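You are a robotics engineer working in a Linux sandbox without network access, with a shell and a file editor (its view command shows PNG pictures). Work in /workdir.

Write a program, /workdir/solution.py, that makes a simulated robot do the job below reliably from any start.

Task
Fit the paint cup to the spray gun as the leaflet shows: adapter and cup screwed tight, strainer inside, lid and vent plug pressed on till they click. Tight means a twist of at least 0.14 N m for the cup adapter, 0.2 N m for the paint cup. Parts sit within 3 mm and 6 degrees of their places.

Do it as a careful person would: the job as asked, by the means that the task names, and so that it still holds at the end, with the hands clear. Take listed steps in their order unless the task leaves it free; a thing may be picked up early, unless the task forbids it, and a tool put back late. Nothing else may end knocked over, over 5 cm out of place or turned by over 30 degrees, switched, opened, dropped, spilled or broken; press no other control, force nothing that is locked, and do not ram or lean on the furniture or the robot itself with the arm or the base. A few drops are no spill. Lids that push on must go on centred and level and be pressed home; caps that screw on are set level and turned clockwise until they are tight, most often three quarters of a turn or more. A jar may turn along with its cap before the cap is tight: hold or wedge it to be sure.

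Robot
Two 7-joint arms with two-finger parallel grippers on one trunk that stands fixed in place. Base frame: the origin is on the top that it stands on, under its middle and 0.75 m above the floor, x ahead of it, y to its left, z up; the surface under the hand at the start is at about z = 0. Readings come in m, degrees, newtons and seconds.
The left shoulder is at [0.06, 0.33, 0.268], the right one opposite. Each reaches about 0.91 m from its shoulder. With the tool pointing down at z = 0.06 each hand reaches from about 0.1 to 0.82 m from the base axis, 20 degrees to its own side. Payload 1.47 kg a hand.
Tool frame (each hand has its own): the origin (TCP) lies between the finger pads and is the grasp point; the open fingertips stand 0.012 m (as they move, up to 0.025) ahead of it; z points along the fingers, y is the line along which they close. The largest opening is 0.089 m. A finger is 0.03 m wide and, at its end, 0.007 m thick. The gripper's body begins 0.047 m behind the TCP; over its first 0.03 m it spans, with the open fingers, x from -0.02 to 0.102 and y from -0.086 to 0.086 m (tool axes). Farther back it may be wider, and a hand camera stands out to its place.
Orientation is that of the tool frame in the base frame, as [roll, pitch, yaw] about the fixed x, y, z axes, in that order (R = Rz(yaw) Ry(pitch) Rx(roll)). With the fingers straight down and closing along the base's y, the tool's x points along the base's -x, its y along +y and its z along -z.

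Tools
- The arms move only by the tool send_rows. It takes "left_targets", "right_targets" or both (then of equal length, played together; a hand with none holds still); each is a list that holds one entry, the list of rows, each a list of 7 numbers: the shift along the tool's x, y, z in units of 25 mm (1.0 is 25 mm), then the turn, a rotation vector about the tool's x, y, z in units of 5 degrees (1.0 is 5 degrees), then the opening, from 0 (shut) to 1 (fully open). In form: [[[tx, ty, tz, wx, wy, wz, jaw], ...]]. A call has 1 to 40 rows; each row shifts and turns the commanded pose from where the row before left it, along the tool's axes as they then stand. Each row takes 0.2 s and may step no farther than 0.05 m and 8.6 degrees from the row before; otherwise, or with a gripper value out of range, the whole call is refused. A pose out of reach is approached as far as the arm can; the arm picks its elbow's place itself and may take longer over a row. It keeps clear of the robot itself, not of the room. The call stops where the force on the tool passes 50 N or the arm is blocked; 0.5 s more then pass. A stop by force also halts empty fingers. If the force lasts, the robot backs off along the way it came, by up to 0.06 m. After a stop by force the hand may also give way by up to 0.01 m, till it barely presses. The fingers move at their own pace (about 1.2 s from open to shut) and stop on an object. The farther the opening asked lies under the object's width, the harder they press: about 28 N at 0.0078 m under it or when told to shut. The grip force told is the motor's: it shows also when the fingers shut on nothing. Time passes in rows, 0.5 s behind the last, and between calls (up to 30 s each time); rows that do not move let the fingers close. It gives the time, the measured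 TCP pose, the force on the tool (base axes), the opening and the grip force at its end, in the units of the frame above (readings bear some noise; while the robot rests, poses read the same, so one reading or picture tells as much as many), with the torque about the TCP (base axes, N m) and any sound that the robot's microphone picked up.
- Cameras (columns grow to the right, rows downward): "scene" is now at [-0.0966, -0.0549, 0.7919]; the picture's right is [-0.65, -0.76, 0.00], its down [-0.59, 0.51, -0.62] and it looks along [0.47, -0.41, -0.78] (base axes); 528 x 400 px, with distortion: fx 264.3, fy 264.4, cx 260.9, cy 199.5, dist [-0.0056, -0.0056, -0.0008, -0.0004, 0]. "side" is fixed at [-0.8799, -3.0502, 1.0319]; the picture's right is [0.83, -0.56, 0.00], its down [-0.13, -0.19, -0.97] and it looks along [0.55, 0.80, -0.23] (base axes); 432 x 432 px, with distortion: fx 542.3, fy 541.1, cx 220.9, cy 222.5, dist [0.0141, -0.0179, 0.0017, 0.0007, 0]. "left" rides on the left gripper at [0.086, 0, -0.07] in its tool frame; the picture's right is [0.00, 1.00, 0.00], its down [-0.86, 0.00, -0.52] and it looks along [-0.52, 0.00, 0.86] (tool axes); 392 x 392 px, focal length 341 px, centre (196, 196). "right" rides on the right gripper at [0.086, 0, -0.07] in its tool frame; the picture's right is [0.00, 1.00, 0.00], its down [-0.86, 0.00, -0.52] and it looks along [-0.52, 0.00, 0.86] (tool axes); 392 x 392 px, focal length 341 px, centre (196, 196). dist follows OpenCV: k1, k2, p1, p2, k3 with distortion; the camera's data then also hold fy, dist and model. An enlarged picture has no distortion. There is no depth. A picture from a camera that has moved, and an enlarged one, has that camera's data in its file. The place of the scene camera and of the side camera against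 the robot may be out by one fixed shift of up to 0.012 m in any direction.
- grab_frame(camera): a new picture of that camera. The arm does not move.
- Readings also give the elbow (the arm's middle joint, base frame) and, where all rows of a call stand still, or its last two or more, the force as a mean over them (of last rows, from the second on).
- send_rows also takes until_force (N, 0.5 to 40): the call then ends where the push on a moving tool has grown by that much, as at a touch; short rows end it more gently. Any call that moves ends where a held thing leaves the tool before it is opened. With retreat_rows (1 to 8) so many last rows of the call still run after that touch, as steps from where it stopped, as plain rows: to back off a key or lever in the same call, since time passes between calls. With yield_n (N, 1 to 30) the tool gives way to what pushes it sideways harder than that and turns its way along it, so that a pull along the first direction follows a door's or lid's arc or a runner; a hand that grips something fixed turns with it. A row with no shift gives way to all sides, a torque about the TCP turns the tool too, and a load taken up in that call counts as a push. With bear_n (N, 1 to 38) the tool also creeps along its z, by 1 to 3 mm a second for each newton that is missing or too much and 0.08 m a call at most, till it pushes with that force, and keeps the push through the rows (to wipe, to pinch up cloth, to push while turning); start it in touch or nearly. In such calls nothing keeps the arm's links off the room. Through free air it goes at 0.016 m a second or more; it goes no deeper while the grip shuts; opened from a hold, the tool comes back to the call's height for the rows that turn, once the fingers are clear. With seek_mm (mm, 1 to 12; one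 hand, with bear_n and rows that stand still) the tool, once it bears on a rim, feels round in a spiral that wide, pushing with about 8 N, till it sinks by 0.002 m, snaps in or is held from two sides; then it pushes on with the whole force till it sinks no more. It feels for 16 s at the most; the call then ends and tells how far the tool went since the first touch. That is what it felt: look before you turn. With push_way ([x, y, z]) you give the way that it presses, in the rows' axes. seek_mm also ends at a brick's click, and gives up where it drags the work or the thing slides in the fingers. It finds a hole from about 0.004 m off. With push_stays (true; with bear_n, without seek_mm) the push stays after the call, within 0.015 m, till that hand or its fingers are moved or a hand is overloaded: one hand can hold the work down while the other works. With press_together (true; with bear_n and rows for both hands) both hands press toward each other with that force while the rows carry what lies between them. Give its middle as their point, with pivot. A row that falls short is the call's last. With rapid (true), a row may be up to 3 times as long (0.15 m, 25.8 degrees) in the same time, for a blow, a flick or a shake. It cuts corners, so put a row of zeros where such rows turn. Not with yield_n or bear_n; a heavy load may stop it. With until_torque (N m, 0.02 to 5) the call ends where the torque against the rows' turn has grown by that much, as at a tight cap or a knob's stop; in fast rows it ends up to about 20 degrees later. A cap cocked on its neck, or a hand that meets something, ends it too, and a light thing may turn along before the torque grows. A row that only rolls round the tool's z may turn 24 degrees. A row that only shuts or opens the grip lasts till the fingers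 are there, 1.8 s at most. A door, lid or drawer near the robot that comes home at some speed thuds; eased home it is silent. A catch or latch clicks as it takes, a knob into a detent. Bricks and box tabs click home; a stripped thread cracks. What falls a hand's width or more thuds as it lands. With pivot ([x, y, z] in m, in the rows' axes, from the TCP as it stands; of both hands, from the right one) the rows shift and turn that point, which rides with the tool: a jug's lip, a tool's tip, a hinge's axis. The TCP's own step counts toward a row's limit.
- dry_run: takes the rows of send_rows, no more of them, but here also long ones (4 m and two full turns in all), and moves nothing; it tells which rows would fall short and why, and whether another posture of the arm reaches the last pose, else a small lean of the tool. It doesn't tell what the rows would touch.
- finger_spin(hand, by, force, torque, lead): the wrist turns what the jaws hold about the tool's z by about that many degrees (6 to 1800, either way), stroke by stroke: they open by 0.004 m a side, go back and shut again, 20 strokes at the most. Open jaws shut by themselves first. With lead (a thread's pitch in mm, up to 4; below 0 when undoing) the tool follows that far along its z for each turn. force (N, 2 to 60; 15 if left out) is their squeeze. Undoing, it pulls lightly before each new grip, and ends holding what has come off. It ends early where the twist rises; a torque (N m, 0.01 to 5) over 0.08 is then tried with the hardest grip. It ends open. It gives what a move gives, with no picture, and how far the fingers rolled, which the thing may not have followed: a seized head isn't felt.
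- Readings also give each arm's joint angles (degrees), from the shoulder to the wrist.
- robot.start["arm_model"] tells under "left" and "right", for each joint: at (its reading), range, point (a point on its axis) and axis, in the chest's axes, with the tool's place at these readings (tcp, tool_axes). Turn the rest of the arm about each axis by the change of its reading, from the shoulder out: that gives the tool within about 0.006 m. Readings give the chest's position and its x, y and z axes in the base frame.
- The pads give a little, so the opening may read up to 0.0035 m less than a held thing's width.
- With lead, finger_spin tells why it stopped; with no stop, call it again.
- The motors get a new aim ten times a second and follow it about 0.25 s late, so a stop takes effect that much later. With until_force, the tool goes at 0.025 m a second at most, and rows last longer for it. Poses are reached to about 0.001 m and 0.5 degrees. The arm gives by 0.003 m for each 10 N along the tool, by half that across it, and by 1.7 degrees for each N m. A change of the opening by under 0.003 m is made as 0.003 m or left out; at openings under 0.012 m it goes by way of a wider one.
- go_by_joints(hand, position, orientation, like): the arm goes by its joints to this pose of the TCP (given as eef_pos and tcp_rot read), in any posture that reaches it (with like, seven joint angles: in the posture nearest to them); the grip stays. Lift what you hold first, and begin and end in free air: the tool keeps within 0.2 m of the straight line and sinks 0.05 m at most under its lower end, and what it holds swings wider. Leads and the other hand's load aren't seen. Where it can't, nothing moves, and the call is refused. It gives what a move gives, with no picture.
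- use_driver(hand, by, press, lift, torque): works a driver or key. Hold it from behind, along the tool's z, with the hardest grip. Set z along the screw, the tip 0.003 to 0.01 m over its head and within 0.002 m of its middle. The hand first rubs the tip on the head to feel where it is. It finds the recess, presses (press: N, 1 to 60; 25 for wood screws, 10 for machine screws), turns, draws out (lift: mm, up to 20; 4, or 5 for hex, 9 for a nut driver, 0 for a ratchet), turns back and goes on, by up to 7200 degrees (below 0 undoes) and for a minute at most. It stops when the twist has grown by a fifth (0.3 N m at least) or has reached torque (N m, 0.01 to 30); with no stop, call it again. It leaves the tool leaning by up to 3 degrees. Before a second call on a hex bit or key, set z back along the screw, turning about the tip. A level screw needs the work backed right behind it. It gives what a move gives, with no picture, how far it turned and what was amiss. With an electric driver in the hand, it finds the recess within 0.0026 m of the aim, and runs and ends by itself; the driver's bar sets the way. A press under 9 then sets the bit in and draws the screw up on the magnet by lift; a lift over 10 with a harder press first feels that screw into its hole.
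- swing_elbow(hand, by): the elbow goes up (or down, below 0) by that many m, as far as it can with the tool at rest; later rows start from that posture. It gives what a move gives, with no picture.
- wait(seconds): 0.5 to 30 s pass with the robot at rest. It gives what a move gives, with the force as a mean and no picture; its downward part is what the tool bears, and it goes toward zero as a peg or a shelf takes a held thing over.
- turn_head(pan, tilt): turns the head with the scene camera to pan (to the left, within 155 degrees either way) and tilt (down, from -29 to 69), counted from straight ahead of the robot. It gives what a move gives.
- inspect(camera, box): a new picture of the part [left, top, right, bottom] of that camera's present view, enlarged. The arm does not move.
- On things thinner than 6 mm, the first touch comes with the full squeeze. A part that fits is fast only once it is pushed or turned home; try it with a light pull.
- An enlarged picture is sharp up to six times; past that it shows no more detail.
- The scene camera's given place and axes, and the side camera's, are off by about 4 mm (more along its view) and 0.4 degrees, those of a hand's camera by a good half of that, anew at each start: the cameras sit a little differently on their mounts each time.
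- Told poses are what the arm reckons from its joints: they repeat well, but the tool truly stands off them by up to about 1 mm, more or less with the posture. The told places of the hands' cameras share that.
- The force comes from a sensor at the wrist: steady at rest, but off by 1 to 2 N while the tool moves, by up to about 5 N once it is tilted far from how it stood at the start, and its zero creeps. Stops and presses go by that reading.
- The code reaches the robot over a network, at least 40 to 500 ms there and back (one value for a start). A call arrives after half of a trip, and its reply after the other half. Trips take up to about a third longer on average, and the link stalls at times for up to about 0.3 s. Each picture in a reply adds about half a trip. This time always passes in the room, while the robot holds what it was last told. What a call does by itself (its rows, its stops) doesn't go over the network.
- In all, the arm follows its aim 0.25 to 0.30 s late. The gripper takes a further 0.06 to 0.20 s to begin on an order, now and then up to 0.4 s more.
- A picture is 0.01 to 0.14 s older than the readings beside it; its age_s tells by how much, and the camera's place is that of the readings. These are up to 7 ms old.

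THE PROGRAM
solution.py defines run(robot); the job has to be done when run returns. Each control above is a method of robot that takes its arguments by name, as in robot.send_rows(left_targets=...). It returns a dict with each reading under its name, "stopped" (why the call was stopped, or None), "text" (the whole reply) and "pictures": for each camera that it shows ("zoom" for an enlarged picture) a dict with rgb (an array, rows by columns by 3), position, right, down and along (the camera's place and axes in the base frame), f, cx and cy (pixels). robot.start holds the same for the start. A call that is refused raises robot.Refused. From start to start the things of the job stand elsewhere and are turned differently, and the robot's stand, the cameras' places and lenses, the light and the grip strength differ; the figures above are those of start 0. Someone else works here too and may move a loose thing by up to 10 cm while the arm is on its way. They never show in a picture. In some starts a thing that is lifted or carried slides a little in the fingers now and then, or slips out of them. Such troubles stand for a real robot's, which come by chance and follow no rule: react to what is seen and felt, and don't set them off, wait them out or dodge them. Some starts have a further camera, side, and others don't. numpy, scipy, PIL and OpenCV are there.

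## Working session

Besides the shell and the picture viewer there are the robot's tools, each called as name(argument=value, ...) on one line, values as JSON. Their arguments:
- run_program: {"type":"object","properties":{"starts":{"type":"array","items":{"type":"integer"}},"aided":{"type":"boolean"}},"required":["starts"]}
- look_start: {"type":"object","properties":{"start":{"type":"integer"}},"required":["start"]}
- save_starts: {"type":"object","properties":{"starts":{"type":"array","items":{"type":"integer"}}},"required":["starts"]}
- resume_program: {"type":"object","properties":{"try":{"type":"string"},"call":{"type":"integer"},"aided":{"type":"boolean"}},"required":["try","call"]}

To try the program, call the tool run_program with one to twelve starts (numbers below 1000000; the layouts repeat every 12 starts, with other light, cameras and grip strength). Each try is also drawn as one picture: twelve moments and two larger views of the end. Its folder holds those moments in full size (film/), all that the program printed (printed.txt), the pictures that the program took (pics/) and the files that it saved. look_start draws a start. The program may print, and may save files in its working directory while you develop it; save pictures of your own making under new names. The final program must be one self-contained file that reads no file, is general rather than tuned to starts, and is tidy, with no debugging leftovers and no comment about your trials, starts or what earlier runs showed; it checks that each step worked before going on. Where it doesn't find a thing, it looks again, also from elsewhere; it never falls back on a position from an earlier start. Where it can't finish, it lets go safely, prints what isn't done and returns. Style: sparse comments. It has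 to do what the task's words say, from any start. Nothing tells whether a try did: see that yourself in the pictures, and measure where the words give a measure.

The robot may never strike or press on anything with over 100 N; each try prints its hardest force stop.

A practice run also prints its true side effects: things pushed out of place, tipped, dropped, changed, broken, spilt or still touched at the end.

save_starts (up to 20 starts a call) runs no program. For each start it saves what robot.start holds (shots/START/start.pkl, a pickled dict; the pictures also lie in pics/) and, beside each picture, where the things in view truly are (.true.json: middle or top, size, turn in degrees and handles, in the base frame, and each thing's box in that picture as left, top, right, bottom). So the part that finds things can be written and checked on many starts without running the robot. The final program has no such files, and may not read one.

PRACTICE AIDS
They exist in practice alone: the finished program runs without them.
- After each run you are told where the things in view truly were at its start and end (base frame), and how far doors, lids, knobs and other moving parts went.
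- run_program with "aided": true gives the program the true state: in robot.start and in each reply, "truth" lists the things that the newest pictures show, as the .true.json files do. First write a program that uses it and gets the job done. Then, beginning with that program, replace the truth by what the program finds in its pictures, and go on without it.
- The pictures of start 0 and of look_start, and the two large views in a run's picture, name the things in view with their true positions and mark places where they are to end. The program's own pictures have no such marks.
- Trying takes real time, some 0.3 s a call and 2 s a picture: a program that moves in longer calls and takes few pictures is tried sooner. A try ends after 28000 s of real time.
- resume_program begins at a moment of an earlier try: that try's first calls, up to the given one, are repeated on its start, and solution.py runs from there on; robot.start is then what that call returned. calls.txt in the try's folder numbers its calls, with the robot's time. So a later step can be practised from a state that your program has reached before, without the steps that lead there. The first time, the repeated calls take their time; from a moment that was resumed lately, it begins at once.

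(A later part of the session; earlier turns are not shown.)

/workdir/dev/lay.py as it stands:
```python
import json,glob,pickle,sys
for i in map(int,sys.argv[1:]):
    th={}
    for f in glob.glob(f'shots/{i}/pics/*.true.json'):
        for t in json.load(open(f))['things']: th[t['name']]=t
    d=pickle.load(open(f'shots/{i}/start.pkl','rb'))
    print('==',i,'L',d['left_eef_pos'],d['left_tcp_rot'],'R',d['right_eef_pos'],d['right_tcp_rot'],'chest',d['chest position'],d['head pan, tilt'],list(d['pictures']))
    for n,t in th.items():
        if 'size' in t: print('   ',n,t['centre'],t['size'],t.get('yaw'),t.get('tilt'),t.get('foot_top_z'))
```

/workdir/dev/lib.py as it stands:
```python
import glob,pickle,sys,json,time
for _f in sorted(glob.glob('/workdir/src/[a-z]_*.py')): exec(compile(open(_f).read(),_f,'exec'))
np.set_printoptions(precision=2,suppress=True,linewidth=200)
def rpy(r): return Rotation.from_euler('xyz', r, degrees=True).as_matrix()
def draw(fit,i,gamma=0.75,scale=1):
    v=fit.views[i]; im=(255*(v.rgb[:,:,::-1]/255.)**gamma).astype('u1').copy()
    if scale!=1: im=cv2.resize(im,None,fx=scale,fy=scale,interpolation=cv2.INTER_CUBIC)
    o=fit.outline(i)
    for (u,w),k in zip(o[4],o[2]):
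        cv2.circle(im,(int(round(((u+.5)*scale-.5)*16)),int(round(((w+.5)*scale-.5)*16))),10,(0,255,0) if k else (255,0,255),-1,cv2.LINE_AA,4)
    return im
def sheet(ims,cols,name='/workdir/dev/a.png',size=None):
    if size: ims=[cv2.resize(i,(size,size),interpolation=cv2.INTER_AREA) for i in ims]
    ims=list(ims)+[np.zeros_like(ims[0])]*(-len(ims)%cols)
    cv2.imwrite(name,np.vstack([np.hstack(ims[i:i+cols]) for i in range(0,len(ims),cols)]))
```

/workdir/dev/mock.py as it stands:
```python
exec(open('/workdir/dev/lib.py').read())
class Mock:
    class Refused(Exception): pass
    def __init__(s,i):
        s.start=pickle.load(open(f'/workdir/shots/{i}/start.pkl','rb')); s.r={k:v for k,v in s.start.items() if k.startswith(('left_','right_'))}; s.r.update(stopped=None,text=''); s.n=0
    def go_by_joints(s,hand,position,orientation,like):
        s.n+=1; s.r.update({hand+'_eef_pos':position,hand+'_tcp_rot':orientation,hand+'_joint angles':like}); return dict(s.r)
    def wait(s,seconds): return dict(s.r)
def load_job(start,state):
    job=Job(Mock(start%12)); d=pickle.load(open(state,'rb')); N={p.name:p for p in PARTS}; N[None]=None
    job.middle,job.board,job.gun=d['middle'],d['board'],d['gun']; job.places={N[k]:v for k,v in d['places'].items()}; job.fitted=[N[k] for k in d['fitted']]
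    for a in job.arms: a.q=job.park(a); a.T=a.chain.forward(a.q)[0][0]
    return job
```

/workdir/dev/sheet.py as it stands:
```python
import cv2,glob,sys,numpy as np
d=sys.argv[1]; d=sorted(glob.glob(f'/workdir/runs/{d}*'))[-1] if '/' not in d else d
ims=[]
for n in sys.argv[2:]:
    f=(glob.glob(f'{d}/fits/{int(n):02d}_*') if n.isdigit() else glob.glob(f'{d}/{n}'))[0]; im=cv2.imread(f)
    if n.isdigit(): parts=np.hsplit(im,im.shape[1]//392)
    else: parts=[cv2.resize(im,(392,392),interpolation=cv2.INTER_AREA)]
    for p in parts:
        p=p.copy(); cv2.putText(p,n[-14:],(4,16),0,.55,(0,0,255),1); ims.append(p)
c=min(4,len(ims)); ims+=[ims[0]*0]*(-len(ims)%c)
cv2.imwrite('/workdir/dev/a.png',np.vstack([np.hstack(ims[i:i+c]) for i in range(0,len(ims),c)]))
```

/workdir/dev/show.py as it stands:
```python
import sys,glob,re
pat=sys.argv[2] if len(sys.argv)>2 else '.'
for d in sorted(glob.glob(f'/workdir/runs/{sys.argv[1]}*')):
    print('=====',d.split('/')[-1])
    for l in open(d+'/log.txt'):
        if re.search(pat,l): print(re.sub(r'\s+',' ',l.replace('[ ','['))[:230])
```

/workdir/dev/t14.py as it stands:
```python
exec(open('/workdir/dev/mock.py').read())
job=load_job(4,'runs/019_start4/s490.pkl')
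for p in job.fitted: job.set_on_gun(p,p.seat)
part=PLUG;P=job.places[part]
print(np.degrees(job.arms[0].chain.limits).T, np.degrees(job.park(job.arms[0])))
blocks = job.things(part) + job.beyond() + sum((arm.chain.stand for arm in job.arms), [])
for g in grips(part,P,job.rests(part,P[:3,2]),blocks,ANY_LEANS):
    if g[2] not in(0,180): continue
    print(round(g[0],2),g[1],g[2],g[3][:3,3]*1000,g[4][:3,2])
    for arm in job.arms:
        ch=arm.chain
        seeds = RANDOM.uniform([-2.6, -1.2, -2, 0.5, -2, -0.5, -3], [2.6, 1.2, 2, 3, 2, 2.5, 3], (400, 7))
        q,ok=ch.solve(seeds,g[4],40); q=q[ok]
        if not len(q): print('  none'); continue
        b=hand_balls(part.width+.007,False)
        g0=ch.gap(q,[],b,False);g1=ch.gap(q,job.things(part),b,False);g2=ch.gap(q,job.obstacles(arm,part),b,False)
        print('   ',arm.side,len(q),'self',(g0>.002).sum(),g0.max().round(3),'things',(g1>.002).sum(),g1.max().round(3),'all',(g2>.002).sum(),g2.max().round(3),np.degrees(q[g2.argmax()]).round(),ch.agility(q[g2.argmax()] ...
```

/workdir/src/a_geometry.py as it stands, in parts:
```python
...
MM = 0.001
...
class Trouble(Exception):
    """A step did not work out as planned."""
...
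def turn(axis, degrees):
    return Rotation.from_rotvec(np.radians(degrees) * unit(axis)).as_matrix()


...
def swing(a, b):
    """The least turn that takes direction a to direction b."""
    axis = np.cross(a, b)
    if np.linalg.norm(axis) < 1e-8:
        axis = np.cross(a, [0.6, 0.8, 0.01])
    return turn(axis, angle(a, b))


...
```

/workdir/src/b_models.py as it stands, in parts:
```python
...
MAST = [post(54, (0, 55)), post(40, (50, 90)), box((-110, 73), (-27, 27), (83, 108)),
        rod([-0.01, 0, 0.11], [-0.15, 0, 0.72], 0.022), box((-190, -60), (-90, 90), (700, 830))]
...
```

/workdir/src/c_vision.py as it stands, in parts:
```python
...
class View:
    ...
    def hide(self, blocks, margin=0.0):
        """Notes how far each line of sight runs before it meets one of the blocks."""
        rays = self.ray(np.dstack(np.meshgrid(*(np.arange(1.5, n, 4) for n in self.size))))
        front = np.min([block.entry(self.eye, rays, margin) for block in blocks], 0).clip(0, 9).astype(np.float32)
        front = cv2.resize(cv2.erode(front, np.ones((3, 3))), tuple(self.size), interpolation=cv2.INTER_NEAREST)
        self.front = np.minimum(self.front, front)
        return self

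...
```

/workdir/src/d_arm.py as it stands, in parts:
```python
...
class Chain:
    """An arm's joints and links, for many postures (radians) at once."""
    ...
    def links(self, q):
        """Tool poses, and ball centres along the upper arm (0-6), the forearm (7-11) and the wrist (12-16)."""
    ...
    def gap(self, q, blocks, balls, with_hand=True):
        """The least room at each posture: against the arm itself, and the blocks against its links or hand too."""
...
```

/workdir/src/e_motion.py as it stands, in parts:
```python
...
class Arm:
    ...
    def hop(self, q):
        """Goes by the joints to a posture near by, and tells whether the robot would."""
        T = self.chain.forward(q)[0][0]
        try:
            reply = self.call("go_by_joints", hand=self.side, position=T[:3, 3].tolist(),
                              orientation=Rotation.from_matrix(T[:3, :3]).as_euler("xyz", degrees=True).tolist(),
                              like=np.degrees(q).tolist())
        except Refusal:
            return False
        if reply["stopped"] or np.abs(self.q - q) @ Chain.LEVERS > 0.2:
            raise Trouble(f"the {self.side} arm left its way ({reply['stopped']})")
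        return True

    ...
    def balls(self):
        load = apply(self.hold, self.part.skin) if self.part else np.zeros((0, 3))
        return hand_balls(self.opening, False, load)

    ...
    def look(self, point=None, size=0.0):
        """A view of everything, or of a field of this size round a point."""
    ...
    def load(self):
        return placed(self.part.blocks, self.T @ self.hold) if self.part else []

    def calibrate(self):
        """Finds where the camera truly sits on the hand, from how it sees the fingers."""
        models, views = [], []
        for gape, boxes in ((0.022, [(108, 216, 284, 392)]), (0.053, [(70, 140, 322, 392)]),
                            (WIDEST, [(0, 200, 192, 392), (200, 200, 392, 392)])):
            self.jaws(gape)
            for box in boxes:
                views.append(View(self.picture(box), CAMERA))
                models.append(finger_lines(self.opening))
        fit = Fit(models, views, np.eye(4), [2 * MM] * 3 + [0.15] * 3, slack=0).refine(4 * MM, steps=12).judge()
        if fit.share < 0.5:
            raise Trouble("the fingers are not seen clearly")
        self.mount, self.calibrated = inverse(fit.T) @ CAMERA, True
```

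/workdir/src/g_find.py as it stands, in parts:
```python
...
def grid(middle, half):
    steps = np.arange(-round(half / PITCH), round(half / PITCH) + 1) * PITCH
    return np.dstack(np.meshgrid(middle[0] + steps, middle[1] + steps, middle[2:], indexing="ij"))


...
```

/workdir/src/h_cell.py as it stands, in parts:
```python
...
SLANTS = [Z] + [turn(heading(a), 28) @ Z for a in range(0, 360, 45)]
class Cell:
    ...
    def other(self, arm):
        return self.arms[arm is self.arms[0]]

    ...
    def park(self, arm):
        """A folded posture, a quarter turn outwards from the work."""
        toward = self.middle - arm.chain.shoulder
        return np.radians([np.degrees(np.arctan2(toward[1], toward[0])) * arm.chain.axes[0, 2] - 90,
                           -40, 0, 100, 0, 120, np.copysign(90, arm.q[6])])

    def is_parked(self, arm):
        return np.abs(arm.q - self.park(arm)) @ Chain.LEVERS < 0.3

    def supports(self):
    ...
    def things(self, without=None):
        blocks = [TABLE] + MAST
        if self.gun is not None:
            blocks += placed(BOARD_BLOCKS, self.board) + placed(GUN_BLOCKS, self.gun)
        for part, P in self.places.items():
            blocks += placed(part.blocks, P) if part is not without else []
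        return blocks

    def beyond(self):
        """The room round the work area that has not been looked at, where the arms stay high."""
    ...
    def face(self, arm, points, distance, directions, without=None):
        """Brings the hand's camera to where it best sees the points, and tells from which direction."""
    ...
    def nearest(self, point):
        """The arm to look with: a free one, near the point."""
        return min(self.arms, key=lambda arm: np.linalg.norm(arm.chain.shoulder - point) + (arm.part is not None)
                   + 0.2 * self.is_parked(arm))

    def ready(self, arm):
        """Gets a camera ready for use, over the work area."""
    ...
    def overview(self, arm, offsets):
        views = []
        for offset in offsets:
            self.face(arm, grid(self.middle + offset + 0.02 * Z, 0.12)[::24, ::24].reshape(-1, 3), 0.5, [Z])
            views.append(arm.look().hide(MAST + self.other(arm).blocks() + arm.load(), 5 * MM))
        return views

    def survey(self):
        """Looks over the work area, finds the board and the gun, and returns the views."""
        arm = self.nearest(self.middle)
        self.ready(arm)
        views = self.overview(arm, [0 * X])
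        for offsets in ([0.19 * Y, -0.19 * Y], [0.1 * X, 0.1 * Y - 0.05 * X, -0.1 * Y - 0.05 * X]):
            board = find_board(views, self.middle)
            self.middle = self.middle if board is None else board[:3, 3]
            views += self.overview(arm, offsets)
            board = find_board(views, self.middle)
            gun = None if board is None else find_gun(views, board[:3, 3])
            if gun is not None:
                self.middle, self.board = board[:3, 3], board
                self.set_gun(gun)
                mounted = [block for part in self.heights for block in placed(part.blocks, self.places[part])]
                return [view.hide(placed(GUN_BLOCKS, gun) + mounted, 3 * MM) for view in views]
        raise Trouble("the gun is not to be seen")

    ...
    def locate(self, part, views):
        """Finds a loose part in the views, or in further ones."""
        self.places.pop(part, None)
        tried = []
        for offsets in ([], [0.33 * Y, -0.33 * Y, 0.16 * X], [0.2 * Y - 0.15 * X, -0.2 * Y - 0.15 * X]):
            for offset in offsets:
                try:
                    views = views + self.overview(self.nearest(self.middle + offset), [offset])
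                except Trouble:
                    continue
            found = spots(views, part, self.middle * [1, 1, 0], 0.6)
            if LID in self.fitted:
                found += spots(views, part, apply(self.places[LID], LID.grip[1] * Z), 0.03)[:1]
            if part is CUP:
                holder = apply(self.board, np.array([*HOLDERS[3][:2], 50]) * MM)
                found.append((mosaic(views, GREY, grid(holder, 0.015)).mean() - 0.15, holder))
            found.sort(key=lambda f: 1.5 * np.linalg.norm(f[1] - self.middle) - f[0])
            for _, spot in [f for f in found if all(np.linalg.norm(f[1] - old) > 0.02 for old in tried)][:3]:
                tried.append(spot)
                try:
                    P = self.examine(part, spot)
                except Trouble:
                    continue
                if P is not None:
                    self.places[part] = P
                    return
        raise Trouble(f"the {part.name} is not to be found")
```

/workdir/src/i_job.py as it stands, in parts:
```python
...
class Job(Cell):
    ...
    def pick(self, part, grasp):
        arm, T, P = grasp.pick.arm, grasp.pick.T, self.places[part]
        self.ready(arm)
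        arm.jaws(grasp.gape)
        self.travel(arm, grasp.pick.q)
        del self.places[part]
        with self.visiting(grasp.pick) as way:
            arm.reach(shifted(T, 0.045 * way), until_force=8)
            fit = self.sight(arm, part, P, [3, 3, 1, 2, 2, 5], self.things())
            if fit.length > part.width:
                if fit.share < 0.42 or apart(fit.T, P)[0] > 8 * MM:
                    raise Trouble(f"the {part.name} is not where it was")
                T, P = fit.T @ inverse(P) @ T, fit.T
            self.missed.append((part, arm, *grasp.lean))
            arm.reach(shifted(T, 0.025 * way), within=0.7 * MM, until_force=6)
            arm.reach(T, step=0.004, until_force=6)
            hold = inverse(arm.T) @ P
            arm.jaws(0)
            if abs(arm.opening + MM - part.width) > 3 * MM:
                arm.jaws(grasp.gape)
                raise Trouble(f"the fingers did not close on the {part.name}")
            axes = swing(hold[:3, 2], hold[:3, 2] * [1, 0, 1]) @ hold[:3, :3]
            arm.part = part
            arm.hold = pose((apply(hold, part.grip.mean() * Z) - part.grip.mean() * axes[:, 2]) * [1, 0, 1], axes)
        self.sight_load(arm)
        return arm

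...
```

View /workdir/runs/019_start4/film.png

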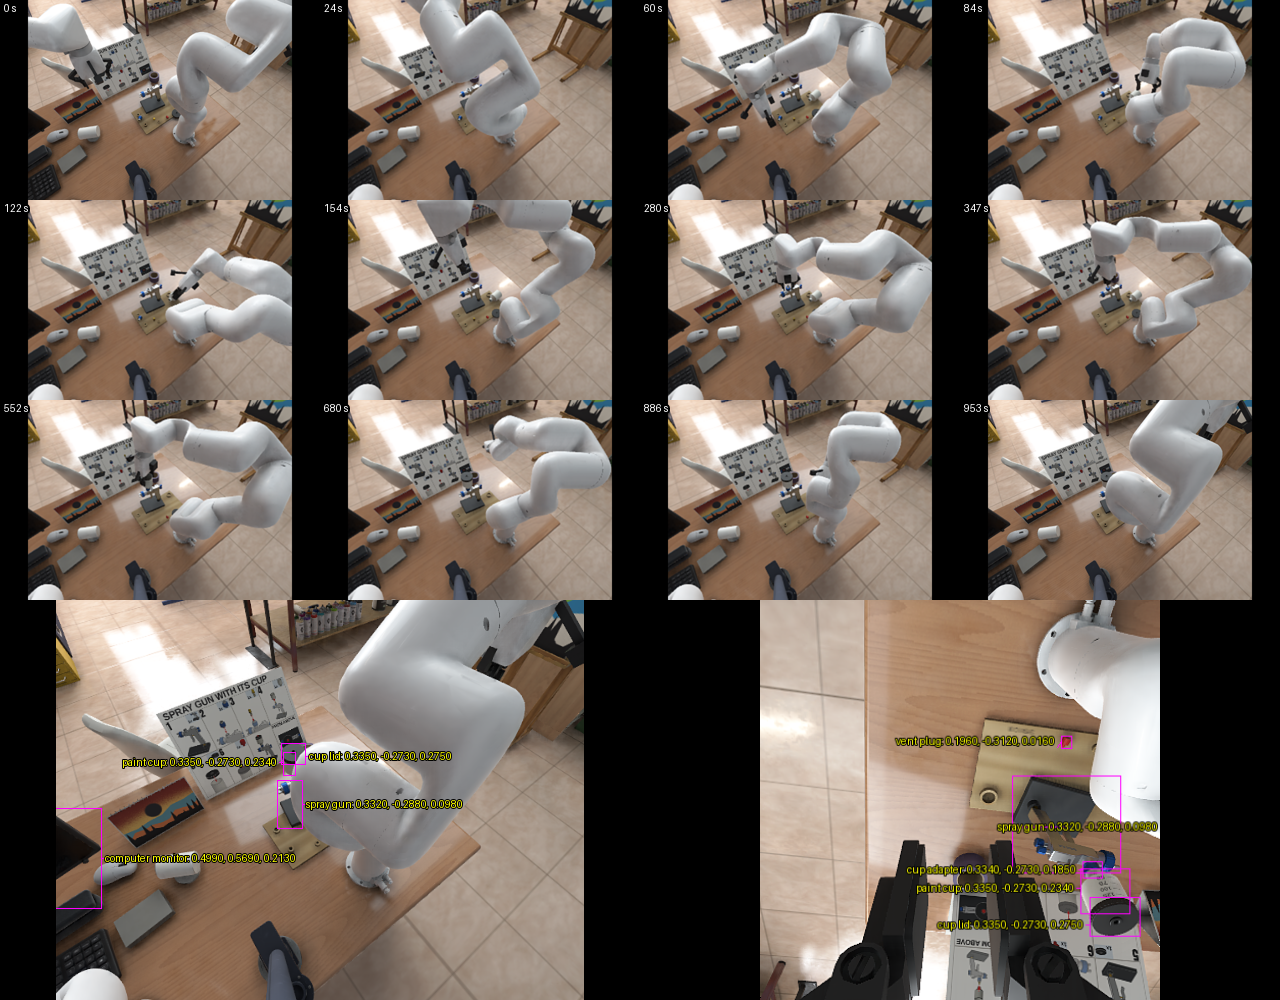

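```bash
cd /workdir && cat > dev/t15.py <<'E'
exec(open('/workdir/dev/mock.py').read())
for st,f in ((4,'runs/019_start4/s490.pkl'),(10,'runs/019_start10/s103.pkl'),(0,sorted(glob.glob('runs/019_start0/s*.pkl'))[0])):
  job=load_job(st,f); print(st,job.middle)
  for a in job.arms:
    for q in (job.park(a),job.park(a)+np.radians([0,55,0,45,0,-30,0])):
        T,L=a.chain.links(q); print(a.side,np.degrees(q).round(),'bulge',L[0,1],'elbow',L[0,6],'wrist',L[0,14],'tcp',T[0,:3,3],T[0,:3,2],a.chain.gap(q,job.things()+job.beyond(),a.balls()))
E
python dev/t15.py; python dev/lay.py | head -30
```

```text
4 [ 0.27 -0.3   0.01]
right [-82. -40.   0. 100.   0. 120.  90.] bulge [ 0.14 -0.32  0.27] elbow [ 0.05 -0.18  0.53] wrist [ 0.06 -0.44  0.76] tcp [ 0.09 -0.51  0.52] [-0. -0. -1.] [0.05]
right [-82.  15.   0. 145.   0.  90.  90.] bulge [ 0.14 -0.32  0.27] elbow [ 0.09 -0.45  0.54] wrist [ 0.09 -0.65  0.24] tcp [ 0.08 -0.44  0.09] [-0.13  0.93 -0.34] [0.01]
left [-18. -40.   0. 100.   0. 120. -90.] bulge [0.09 0.25 0.27] elbow [-0.08  0.27  0.53] wrist [0.16 0.38 0.76] tcp [0.24 0.39 0.52] [ 0.  0. -1.] [0.05]
left [-18.  15.   0. 145.   0.  90. -90.] bulge [0.09 0.25 0.27] elbow [0.18 0.36 0.54] wrist [0.36 0.44 0.24] tcp [0.16 0.36 0.09] [-0.89 -0.29 -0.34] [-0.05]
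10 [ 0.15 -0.07  0.01]
right [-19. -40.   0. 100.   0. 120.  90.] bulge [ 0.09 -0.25  0.27] elbow [-0.08 -0.27  0.53] wrist [ 0.16 -0.38  0.76] tcp [ 0.24 -0.39  0.52] [ 0.  0. -1.] [0.05]
right [-19.  15.   0. 145.   0.  90.  90.] bulge [ 0.09 -0.25  0.27] elbow [ 0.18 -0.36  0.54] wrist [ 0.35 -0.45  0.24] tcp [ 0.16 -0.37  0.09] [-0.89  0.3  -0.34] [-0.01]
left [-13. -40.   0. 100.   0. 120. -90.] bulge [0.08 0.25 0.27] elbow [-0.08  0.28  0.53] wrist [0.16 0.37 0.76] tcp [0.24 0.37 0.52] [ 0. -0. -1.] [0.05]
left [-13.  15.   0. 145.   0.  90. -90.] bulge [0.08 0.25 0.27] elbow [0.19 0.34 0.54] wrist [0.37 0.41 0.24] tcp [0.17 0.35 0.09] [-0.92 -0.2  -0.34] [-0.06]
0 [ 0.24 -0.3   0.01]
right [-81. -40.   0. 100.   0. 120.  90.] bulge [ 0.14 -0.32  0.27] elbow [ 0.05 -0.18  0.53] wrist [ 0.06 -0.44  0.76] tcp [ 0.09 -0.51  0.52] [ 0.  0. -1.] [0.05]
right [-81.  15.   0. 145.   0.  90.  90.] bulge [ 0.14 -0.32  0.27] elbow [ 0.09 -0.45  0.54] wrist [ 0.1  -0.65  0.24] tcp [ 0.08 -0.44  0.09] [-0.15  0.93 -0.34] [0.01]
left [-16. -40.   0. 100.   0. 120. -90.] bulge [0.08 0.25 0.27] elbow [-0.08  0.27  0.53] wrist [0.16 0.37 0.76] tcp [0.24 0.38 0.52] [ 0.  0. -1.] [0.05]
left [-16.  15.   0. 145.   0.  90. -90.] bulge [0.08 0.25 0.27] elbow [0.19 0.35 0.54] wrist [0.36 0.43 0.24] tcp [0.17 0.36 0.09] [-0.9  -0.26 -0.34] [-0.08]
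```

```bash
cd /workdir && python dev/show.py 019_start0 . | sed -n 14,60p | cut -c1-200; grep -n "right_opening\|^--- " runs/019_start0/full.txt | awk '/^[0-9]+:--- /{c=$2" "$3} /opening/{printf "%s:%s ", c, $2}' | tr -d '\n' | cut -c1-100; echo; head -30 runs/019_start0/full.txt | cut -c1-200
```

```text
[78 86s] fit 5 id_plug share 0.86 [0.83 0.88] [176.07 -248.04 11.02] z[0.02 0.01 1. ] moved [-0.91 0.44 2.97] [-0.79 0.88 0. ] 
[78 86s] colour [0.92] spot [174.63 -248.34 13.5 ] centre [176.21 -247.9 20.52] tilt 1.2 0.6s 
[78 86s] saved s78.pkl 
[78 86s] grasp 4.29 left (np.int64(90), np.int64(170)) hold [-13.2 0. 20.39] gape 32 pick 0.57 [189.56 -202.96 40.29] z[0.01 -0.17 -0.98] [35. 24. 43. 119. -25. 35. 97.] put 1.16 z[-0.26 -0.97 -0. ] 0
[98 106s] calibrated left [0.74 2.15 -2.24] 
[110 119s] fit 6 pick share 0.65 [0.65] [176.14 -207.41 20.31] z[1. 0.07 -0.02] moved [-0.55 0.02 -0.15] [-0.07 0.9 -0.56] 
[110 119s] centre [192.4 -206.21 20.05] tilt 90.9 truth [192. -206. 21.] 90 
[117 131s] fit 7 sight_load share 0.68 [0.68] [175.86 -202.59 80.22] z[1. 0.08 -0.01] moved [0.18 -0.14 0.39] [-0. 0.22 -0.13] 
[117 131s] centre [192.11 -201.29 80.02] tilt 90.7 truth [192. -202. 81.] 90 
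[117 131s] == done pick cup adapter 
[117 131s] vantage [-0. 0. 15.] 
[119 141s] joint miss [-6.25 0.02 6.29 0.01 -0.53 0.17 0.52] 
[120 144s] joint miss [-18.57 -0.3 18.47 0.08 0.74 -0.07 -0.32] 
[120 144s] follow TROUBLE the left arm left its way (None) 
[121 148s] joint miss [-10.25 0.08 10.16 -0.12 -0.22 0.11 0.14] 
[122 150s] joint miss [-20.9 0.35 21.02 -0.03 -0.73 -0.17 0.37] 
[122 150s] follow TROUBLE the left arm left its way (None) 
[127 161s] joint miss [-14.32 -0.01 14.42 -0.1 0.25 -0.18 0.01] 
[127 161s] follow TROUBLE the left arm left its way (None) 
[127 161s] bring TROUBLE the left arm left its way (None) 
[127 161s] insert TROUBLE the left arm left its way (None) 
[136 180s] board [239.71 -301.12 8.07] z[0. -0. 1.] 0.3s 
[143 195s] board [239.63 -301.24 8.12] z[-0. -0. 1.] 0.4s 
[143 196s] gun (array([271.63, -278.63, 176.02]), array([-0.05, -1. , -0. ])) 1.2s 
[143 196s] saved s143.pkl 
[143 196s] vantage [0. -0. 15.] 
[153 221s] fit 8 sight_stack share 0.61 [0.61] [270.44 -278.82 176.01] z[0. 0. 1.] moved [-1.19 -0.19 0.01] [-0.01 0.03 -0. ] 
[154 222s] fit 9 sight_load share 0.19 [0.19] [272.03 -279.67 205.34] z[0. 0.04 1. ] moved [2.06 -0.08 1.06] [0. 2.34 0.01] 
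[154 222s] centre [272.1 -279.02 221.63] tilt 2.3 truth [272. -277. 209.] 1 
[154 223s] fit 10 sight_load share 0.26 [0.26] [272.5 -276.19 196.48] z[-0.03 -0.17 0.99] moved [-7.02 0.11 1.1 ] [-0.01 -9.76 0.04] 
[154 223s] centre [271.97 -278.91 212.54] tilt 9.8 truth [272. -277. 209.] 1 
[154 223s] sight_load TROUBLE the cup adapter is not in the hand as it should be 
[154 223s] bring TROUBLE the cup adapter is not in the hand as it should be 
[154 223s] insert TROUBLE the cup adapter is not in the hand as it should be 
[154 223s] lay TROUBLE there is no place to lay the cup adapter down 
[164 245s] board [240. -300.94 8.14] z[0. -0. 1.] 0.4s 
[172 257s] board [239.97 -301.07 8.18] z[-0. -0. 1.] 0.4s 
[172 258s] gun (array([271.56, -278.36, 176.02]), array([-0.05, -1. , -0. ])) 1.2s 
[172 259s] saved s172.pkl 
[172 259s] vantage [0. -0. 15.] 
[183 282s] fit 11 sight_stack share 0.50 [0.5] [270.34 -279.03 175.97] z[0. 0. 1.] moved [-1.22 -0.68 -0.03] [-0.1 0.04 0. ] 
[184 283s] fit 12 sight_load share 0.20 [0.2] [272.15 -276.44 203.09] z[-0.01 -0.05 1. ] moved [-0.19 0.1 -1.07] [-0. -3.12 0. ] 
[184 283s] centre [271.99 -277.27 219.37] tilt 3.0 truth [272. -277. 203.] 1 
[184 283s] fit 13 sight_load share 0.21 [0.21] [272.38 -275.04 205.82] z[-0. 0. 1.] moved [2.54 0.1 -3.38] [0. -0.06 0.02] 
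[184 283s] centre [272.37 -275.01 222.12] tilt 0.1 truth [272. -277. 203.] 1 
[184 283s] sight_load TROUBLE the cup adapter is not in the hand as it should be 
[184 283s] bring TROUBLE the cup adapter is not in the hand as it should be 
1 go_by_joints:0.0887 2 go_by_joints:0.0887 3 go_by_joints:0.0887 4 go_by_joints:0.0887 5 go_by_join

--- 1 go_by_joints {'hand': 'left', 'position': [0.4651502351962383, 0.13858280700614292, 0.42805055750715165], 'orientation': [178.93618013149293, 1.1641440689045706, -152.58361085060488], 'like': [1
time: 1.6
left_eef_pos: [0.4654, 0.1395, 0.4282]
left_tcp_rot: [179.3, 1.3, -152.6]
left_ft_force: [0.0, 0.1, 0.1]
left_torque: [-0.02, 0.0, 0.01]
left_opening: 0.0887
left_grasp_force: 0.1
left_joint angles: [23.3, -2.8, 2.6, 87.0, -1.3, 95.6, -126.9]
left_elbow: [0.0941, 0.313, 0.563]
right_eef_pos: [0.3785, -0.4258, 0.3278]
right_tcp_rot: [180.0, 0.1, -179.9]
right_ft_force: [0.0, -0.1, 0.1]
right_torque: [0.02, 0.01, -0.01]
right_opening: 0.0887
right_grasp_force: 0.0
right_joint angles: [-57.9, -34.5, 30.2, 126.8, 16.7, 84.2, 145.8]
right_elbow: [0.0139, -0.207, 0.535]
chest position: [-0.0002, -0.0001, 0.268]
chest axes: [[1.0, 0.0001, 0.0], [-0.0001, 1.0, 0.0], [0.0, 0.0, 1.0]]
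head pan, tilt: [-40.9, 51.4]
--- 2 go_by_joints {'hand': 'left', 'position': [0.41795337079158223, 0.2614238116567778, 0.4750843037367882], 'orientation': [179.0301349779092, 1.8090626530548022, -125.09706733314752], 'like': [6.1
time: 2.8
left_eef_pos: [0.4177, 0.2622, 0.4755]
left_tcp_rot: [179.3, 1.9, -124.9]
left_ft_force: [-0.1, 0.1, 0.4]
left_torque: [-0.01, -0.01, 0.0]
left_opening: 0.0887
left_grasp_force: 0.1
left_joint angles: [6.6, -15.3, 4.3, 91.4, -0.9, 103.7, -114.4]
```

```bash
cd /workdir && python - <<'E'
import re
t=open('runs/019_start0/full.txt').read().split('--- ')[1:]
for b in t[110:215]:
    n=b.split()[0:2]; m=re.search(r'left_opening: (\S+)',b); 
    if m: print(n[0],n[1][:4],re.search(r'time: (\S+)',b).group(1),m.group(1),re.search(r'left_grasp_force: (\S+)',b).group(1),end=' | ')
E
python dev/sheet.py 019_start0 7 9 10 12; python dev/show.py 019_start0 'sight_load share|truth' | tail -8
```

```text
111 send 157.8 0.032 0.2 | 112 send 159.9 0.032 0.2 | 113 send 161.7 0.0245 27.9 | 114 send 163.2 0.0245 27.4 | 115 send 164.5 0.0245 27.3 | 116 wait 165.8 0.0245 27.7 | 118 go_b 169.8 0.0245 27.4 | 119 go_b 172.1 0.0245 27.5 | 120 go_b 173.7 0.0245 28.0 | 121 go_b 176.5 0.0245 27.6 | 122 go_b 177.9 0.0245 28.2 | 123 go_b 179.7 0.0245 28.0 | 124 go_b 181.1 0.0245 27.5 | 125 go_b 182.5 0.0245 27.8 | 126 go_b 183.9 0.0245 28.2 | 127 go_b 185.1 0.0245 27.9 | 128 go_b 186.7 0.0245 27.3 | 129 go_b 188.2 0.0245 28.6 | 130 go_b 189.6 0.0245 27.9 | 131 go_b 191.3 0.0245 27.5 | 132 go_b 192.9 0.0245 27.9 | 133 go_b 195.1 0.0245 28.0 | 134 go_b 196.4 0.0245 28.3 | 135 wait 197.7 0.0245 27.9 | 137 go_b 200.6 0.0245 27.0 | 138 wait 201.9 0.0245 27.7 | 140 go_b 203.7 0.0245 27.7 | 141 go_b 205.7 0.0245 28.2 | 142 wait 207.0 0.0245 27.9 | 144 go_b 211.3 0.0245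 27.7 | 145 go_b 212.6 0.0245 27.9 | 146 go_b 214.9 0.0245 27.6 | 147 go_b 216.2 0.0245 27.7 | 148 go_b 217.6 0.0245 28.3 | 149 go_b 219.0 0.0245 27.8 | 150 go_b 221.3 0.0245 28.0 | 151 go_b 222.7 0.0245 27.7 | 152 wait 224.0 0.0245 27.8 | 155 go_b 226.9 0.0245 27.2 | 156 go_b 228.3 0.0245 27.8 | 157 go_b 229.8 0.0245 28.6 | 158 go_b 231.9 0.0245 27.6 | 159 go_b 233.3 0.0245 28.1 | 160 go_b 234.8 0.0241 27.7 | 161 go_b 236.2 0.0241 27.5 | 162 go_b 238.3 0.0241 28.2 | 163 wait 239.6 0.0241 27.9 | 165 go_b 241.6 0.0241 28.2 | 166 go_b 242.7 0.0241 28.4 | 167 wait 244.0 0.0241 27.9 | 169 go_b 246.6 0.0241 28.0 | 170 go_b 248.0 0.0241 27.9 | 171 wait 249.3 0.0241 27.4 | 173 go_b 252.8 0.0241 28.2 | 174 go_b 254.0 0.0241 27.7 | 175 go_b 255.2 0.0241 28.1 | 176 go_b 257.5 0.0241 27.9 | 177 go_b 258.9 0.0241 28.2 | 178 go_b 260.3 0.0241 27.8 | 179 go_b 261.7 0.0241 28.3 | 180 go_b 263.4 0.0241 27.6 | 181 go_b 265.6 0.0241 27.6 | 182 wait 266.9 0.0241 27.8 | 185 go_b 269.7 0.0241 28.2 | 186 go_b 271.2 0.0241 28.1 | 187 go_b 272.8 0.0241 27.7 | 188 go_b 274.1 0.0241 28.1 | 189 go_b 275.5 0.0241 27.8 | 190 go_b 277.0 0.0241 27.7 | 191 go_b 278.5 0.0241 27.2 | 192 go_b 280.8 0.0241 27.8 | 193 wait 282.1 0.0241 28.1 | 195 go_b 284.3 0.0241 28.0 | 196 go_b 285.6 0.0241 27.7 | 197 wait 286.9 0.0241 28.0 | 199 go_b 289.7 0.0241 27.6 | 200 go_b 291.9 0.0241 27.8 | 201 wait 293.2 0.0241 27.8 | 203 go_b 296.8 0.0241 27.8 | 204 go_b 298.1 0.0241 28.2 | 205 go_b 299.4 0.0241 28.0 | 206 go_b 301.6 0.0241 28.0 | 207 go_b 302.7 0.0241 27.5 | 208 go_b 304.0 0.0241 27.8 | 209 go_b 305.2 0.0241 27.9 | 210 go_b 306.4 0.0241 27.6 | 211 go_b 308.4 0.0241 28.1 | 212 go_b 309.6 0.0241 27.7 | 213 go_b 310.8 0.0241 27.1 | 214 go_b 312.0 0.0241 27.7 | 215 wait 313.3 0.0241 28.2 | [184 283s] fit 12 sight_load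 share 0.20 [0.2] [272.15 -276.44 203.09] z[-0.01 -0.05 1. ] moved [-0.19 0.1 -1.07] [-0. -3.12 0. ] 
[184 283s] centre [271.99 -277.27 219.37] tilt 3.0 truth [272. -277. 203.] 1 
[184 283s] fit 13 sight_load share 0.21 [0.21] [272.38 -275.04 205.82] z[-0. 0. 1.] moved [2.54 0.1 -3.38] [0. -0.06 0.02] 
[184 283s] centre [272.37 -275.01 222.12] tilt 0.1 truth [272. -277. 203.] 1 
[217 345s] fit 15 sight_load share 0.19 [0.19] [272.48 -277.22 203.45] z[-0.01 -0.02 1. ] moved [-0.16 0.11 -1.08] [-0. -1.31 0.01] 
[217 345s] centre [272.37 -277.58 219.75] tilt 1.3 truth [273. -278. 204.] 1 
[217 345s] fit 16 sight_load share 0.20 [0.2] [272.97 -276.18 205.21] z[0. -0. 1.] moved [1.58 0.11 -2.56] [0. -0.24 0.01] 
[217 345s] centre [272.99 -276.26 221.51] tilt 0.3 truth [273. -278. 204.] 1 
```

View /workdir/dev/a.png

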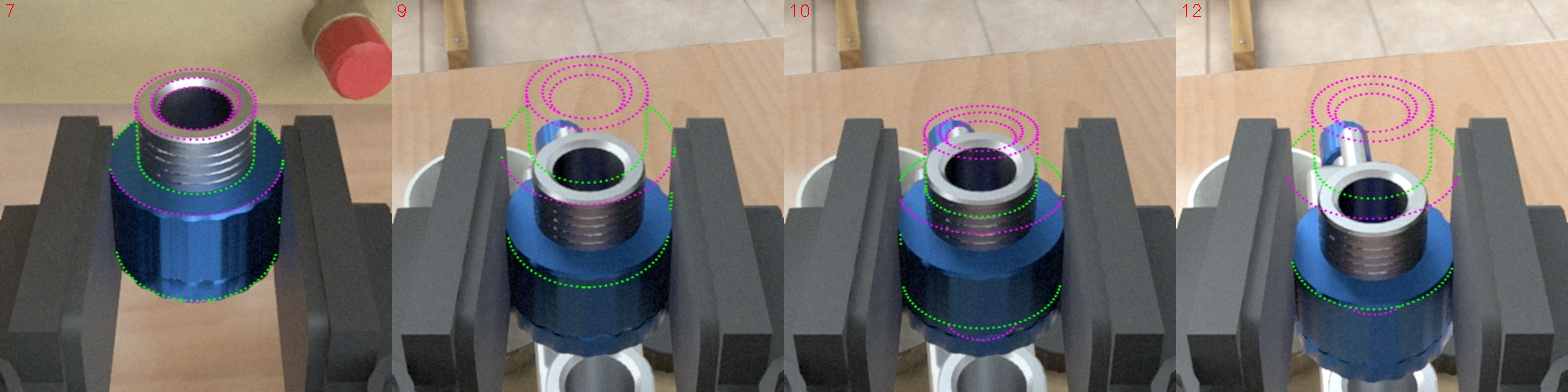

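```bash
cd /workdir && cp -r src src_old2 && python - <<'E'
import re
def sub(f,a,b):
    s=open(f).read(); assert s.count(a)==1,(f,a,s.count(a)); open(f,'w').write(s.replace(a,b))
sub('src/e_motion.py','''        if reply["stopped"] or np.abs(self.q - q) @ Chain.LEVERS > 0.2:
''','''        if reply["stopped"] or np.abs(np.diff(self.chain.links([self.q, q])[1], axis=0)).max() > 0.08:
''')
sub('src/h_cell.py','''        """A folded posture, a quarter turn outwards from the work."""
        toward = self.middle - arm.chain.shoulder
        return np.radians([np.degrees(np.arctan2(toward[1], toward[0])) * arm.chain.axes[0, 2] - 90,
                           -40, 0, 100, 0, 120, np.copysign(90, arm.q[6])])

    def is_parked(self, arm):
        return np.abs(arm.q - self.park(arm)) @ Chain.LEVERS < 0.3
''','''        """An upright posture with the shoulder's bulge turned away from the work."""
        toward = self.middle - arm.chain.shoulder
        bearing = np.degrees(np.arctan2(toward[1], toward[0])) * arm.chain.axes[0, 2]
        return np.radians([min(bearing + 90, 150), -35, 0, 65, 0, 55, np.clip(np.degrees(arm.q[6]), -120, 120)])

    def is_parked(self, arm):
        return np.abs(arm.q - self.park(arm)) @ Chain.LEVERS < 0.3
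''')
sub('src/h_cell.py','''        views = []
        for offset in offsets:
            self.face(arm, grid(self.middle + offset + 0.02 * Z, 0.12)[::24, ::24].reshape(-1, 3), 0.5, [Z])
            views.append(arm.look().hide(MAST + self.other(arm).blocks() + arm.load(), 5 * MM))
        return views
''','''        """Views from high over the work area, as far as the arm can take them."""
        views = []
        for offset in offsets:
            points = grid(self.middle + offset + 0.02 * Z, 0.12)[::24, ::24].reshape(-1, 3)
            for directions in ([Z], SLANTS):
                with contextlib.suppress(Trouble):
                    self.face(arm, points, 0.5, directions)
                    views.append(arm.look().hide(MAST + self.other(arm).blocks() + arm.load(), 5 * MM))
                    break
        return views
''')
sub('src/h_cell.py','''        views = self.overview(arm, [0 * X])
        for offsets in''','''        views = self.overview(arm, [0 * X]) or self.overview(arm, [0.1 * X, 0.1 * Y, -0.1 * Y])
        if not views:
            raise Trouble("there is no place to look from")
        for offsets in''')
sub('src/h_cell.py','''                try:
                    views = views + self.overview(self.nearest(self.middle + offset), [offset])
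                except Trouble:
                    continue
''','''                arm = self.nearest(self.middle + offset)
                self.ready(arm)
                views = views + self.overview(arm, [offset])
''')
sub('src/i_job.py','''            axes = swing(hold[:3, 2], hold[:3, 2] * [1, 0, 1]) @ hold[:3, :3]
''','''            axes = turn(Y, np.degrees(np.arctan2(hold[0, 2], hold[2, 2])))
''')
E
python dev/t15.py | grep -v ' 20. '; sed -i 's/^    for a in job.arms: a.q=job.park(a).*/    for a in job.arms: a.q=job.park(a); a.T=a.chain.forward(a.q)[0][0]\n    for p in job.fitted: job.set_on_gun(p,p.seat)/' dev/mock.py; python dev/t14.py; cat dev/lay.py; ls shots shots/0; cat shots/0/pics/*scene.true.json | head -c 1500
```

```text
4 [ 0.27 -0.3   0.01]
right [ 98. -35.   0.  65.   0.  55.  92.] bulge [-0.02 -0.34  0.27] elbow [ 0.06 -0.46  0.54] wrist [ 0.08 -0.35  0.87] tcp [ 0.03 -0.11  0.97] [-0.14  0.99  0.09] [0.05]
left [ 150.  -35.    0.   65.    0.   55. -120.] bulge [0.02 0.4  0.27] elbow [0.16 0.41 0.54] wrist [0.09 0.33 0.87] tcp [-0.13  0.22  0.97] [-0.86 -0.5   0.09] [0.05]
10 [ 0.15 -0.07  0.01]
right [150. -35.   0.  65.   0.  55. 120.] bulge [ 0.02 -0.4   0.27] elbow [ 0.16 -0.41  0.54] wrist [ 0.09 -0.33  0.87] tcp [-0.13 -0.22  0.97] [-0.86  0.5   0.09] [0.05]
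left [ 150.  -35.    0.   65.    0.   55. -120.] bulge [0.02 0.4  0.27] elbow [0.16 0.41 0.54] wrist [0.09 0.33 0.87] tcp [-0.13  0.22  0.97] [-0.86 -0.5   0.09] [0.05]
0 [ 0.24 -0.3   0.01]
right [ 99. -35.   0.  65.   0.  55. 120.] bulge [-0.02 -0.34  0.27] elbow [ 0.06 -0.46  0.54] wrist [ 0.08 -0.35  0.87] tcp [ 0.03 -0.11  0.97] [-0.16  0.98  0.09] [0.05]
left [ 150.  -35.    0.   65.    0.   55. -120.] bulge [0.02 0.4  0.27] elbow [0.16 0.41 0.54] wrist [0.09 0.33 0.87] tcp [-0.13  0.22  0.97] [-0.86 -0.5   0.09] [0.05]
[[-175. -116. -175.   -3. -175.  -95. -175.]
 [ 175.  118.  175.  181.  175.  178.  175.]] [ 97.8 -35.    0.   65.    0.   55.   91.8]
0.44 -90 0 [13.    0.   20.48] [-0.  0. -1.]
    right 10 self 5 0.024 things 2 0.017 all 2 0.017 [ 109.   29. -123.  172. -133.  -34.  133.] [0.06]
    left 244 self 244 0.05 things 160 0.05 all 74 0.012 [-126.  -56. -142.   75.  -36.   61.   83.] [0.07]
1.5 -75 0 [-1.44  0.   23.84] [ 0.25 -0.06 -0.97]
    right 13 self 0 -0.005 things 0 -0.005 all 0 -0.005 [  -6.  -28.   20.  176. -171.  -17. -162.] [0.05]
    left 229 self 229 0.05 things 150 0.05 all 0 -0.038 [-136. -112.  -61.   82. -134.  115.   94.] [0.1]
1.99 120 180 [-22.46   0.    13.98] [-0.49  0.11 -0.87]
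    right 229 self 220 0.05 things 0 -0.008 all 0 -0.008 [-112.  114.   88.  161.  -69.  123. -104.] [0.09]
    left 187 self 187 0.05 things 0 -0.035 all 0 -0.035 [  84.   82.  -64.   33.   84.  106. -137.] [0.02]
import json,glob,pickle,sys
for i in map(int,sys.argv[1:]):
    th={}
    for f in glob.glob(f'shots/{i}/pics/*.true.json'):
        for t in json.load(open(f))['things']: th[t['name']]=t
    d=pickle.load(open(f'shots/{i}/start.pkl','rb'))
    print('==',i,'L',d['left_eef_pos'],d['left_tcp_rot'],'R',d['right_eef_pos'],d['right_tcp_rot'],'chest',d['chest position'],d['head pan, tilt'],list(d['pictures']))
    for n,t in th.items():
        if 'size' in t: print('   ',n,t['centre'],t['size'],t.get('yaw'),t.get('tilt'),t.get('foot_top_z'))
shots:
0
1
10
11
2
3
4
5
6
7
8
9

shots/0:
pics
start.pkl
{"time_s": 0.0, "things": [{"name": "spray gun", "centre": [0.27, -0.294, 0.098], "size": [0.146, 0.1, 0.179], "yaw": -93.0, "tilt": 0, "foot_top_z": [0.008, 0.187], "box": [216, 218, 244, 269]}, {"name": "paint strainer", "centre": [0.34, -0.196, 0.017], "size": [0.014, 0.014, 0.033], "yaw": -16.0, "tilt": 0, "foot_top_z": [0.0, 0.033], "box": [202, 245, 207, 252]}, {"name": "cup adapter", "centre": [0.192, -0.206, 0.021], "size": [0.025, 0.025, 0.033], "yaw": 1.0, "tilt": 90, "foot_top_z": [0.008, 0.033], "box": [229, 274, 239, 284]}, {"name": "paint cup", "centre": [0.289, -0.428, 0.05], "size": [0.056, 0.056, 0.084], "yaw": -93.0, "tilt": 0, "foot_top_z": [0.008, 0.092]}, {"name": "cup lid", "centre": [0.211, -0.429, 0.016], "size": [0.061, 0.061, 0.015], "yaw": 168.0, "tilt": 0, "foot_top_z": [0.008, 0.023]}, {"name": "vent plug", "centre": [0.176, -0.248, 0.02], "size": [0.015, 0.015, 0.019], "yaw": -93.0, "tilt": 0, "foot_top_z": [0.01, 0.029], "box": [246, 271,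 251, 277]}, {"name": "purple tape roll", "centre": [0.511, -0.432, 0.023], "size": [0.074, 0.07, 0.045], "yaw": 90.0, "tilt": 0, "foot_top_z": [0.0, 0.045], "box": [220, 173, 240, 194]}, {"name": "desk calendar", "centre": [0.565, 0.095, 0.064], "size": [0.23, 0.09, 0.128], "yaw": 94.0, "tilt": 0, "foot_top_z": [0.0, 0.128], "box": [29, 214, 132, 292]}, {"name": "webcam", "centre": [0.351, 0.108, 0.044], "size": [0.113, 0.097, 0.089], "yaw": 90.0, "tilt": 0, "foot_top_z": [0.0, 0.089], "box": [80, 289, 129, 324
```

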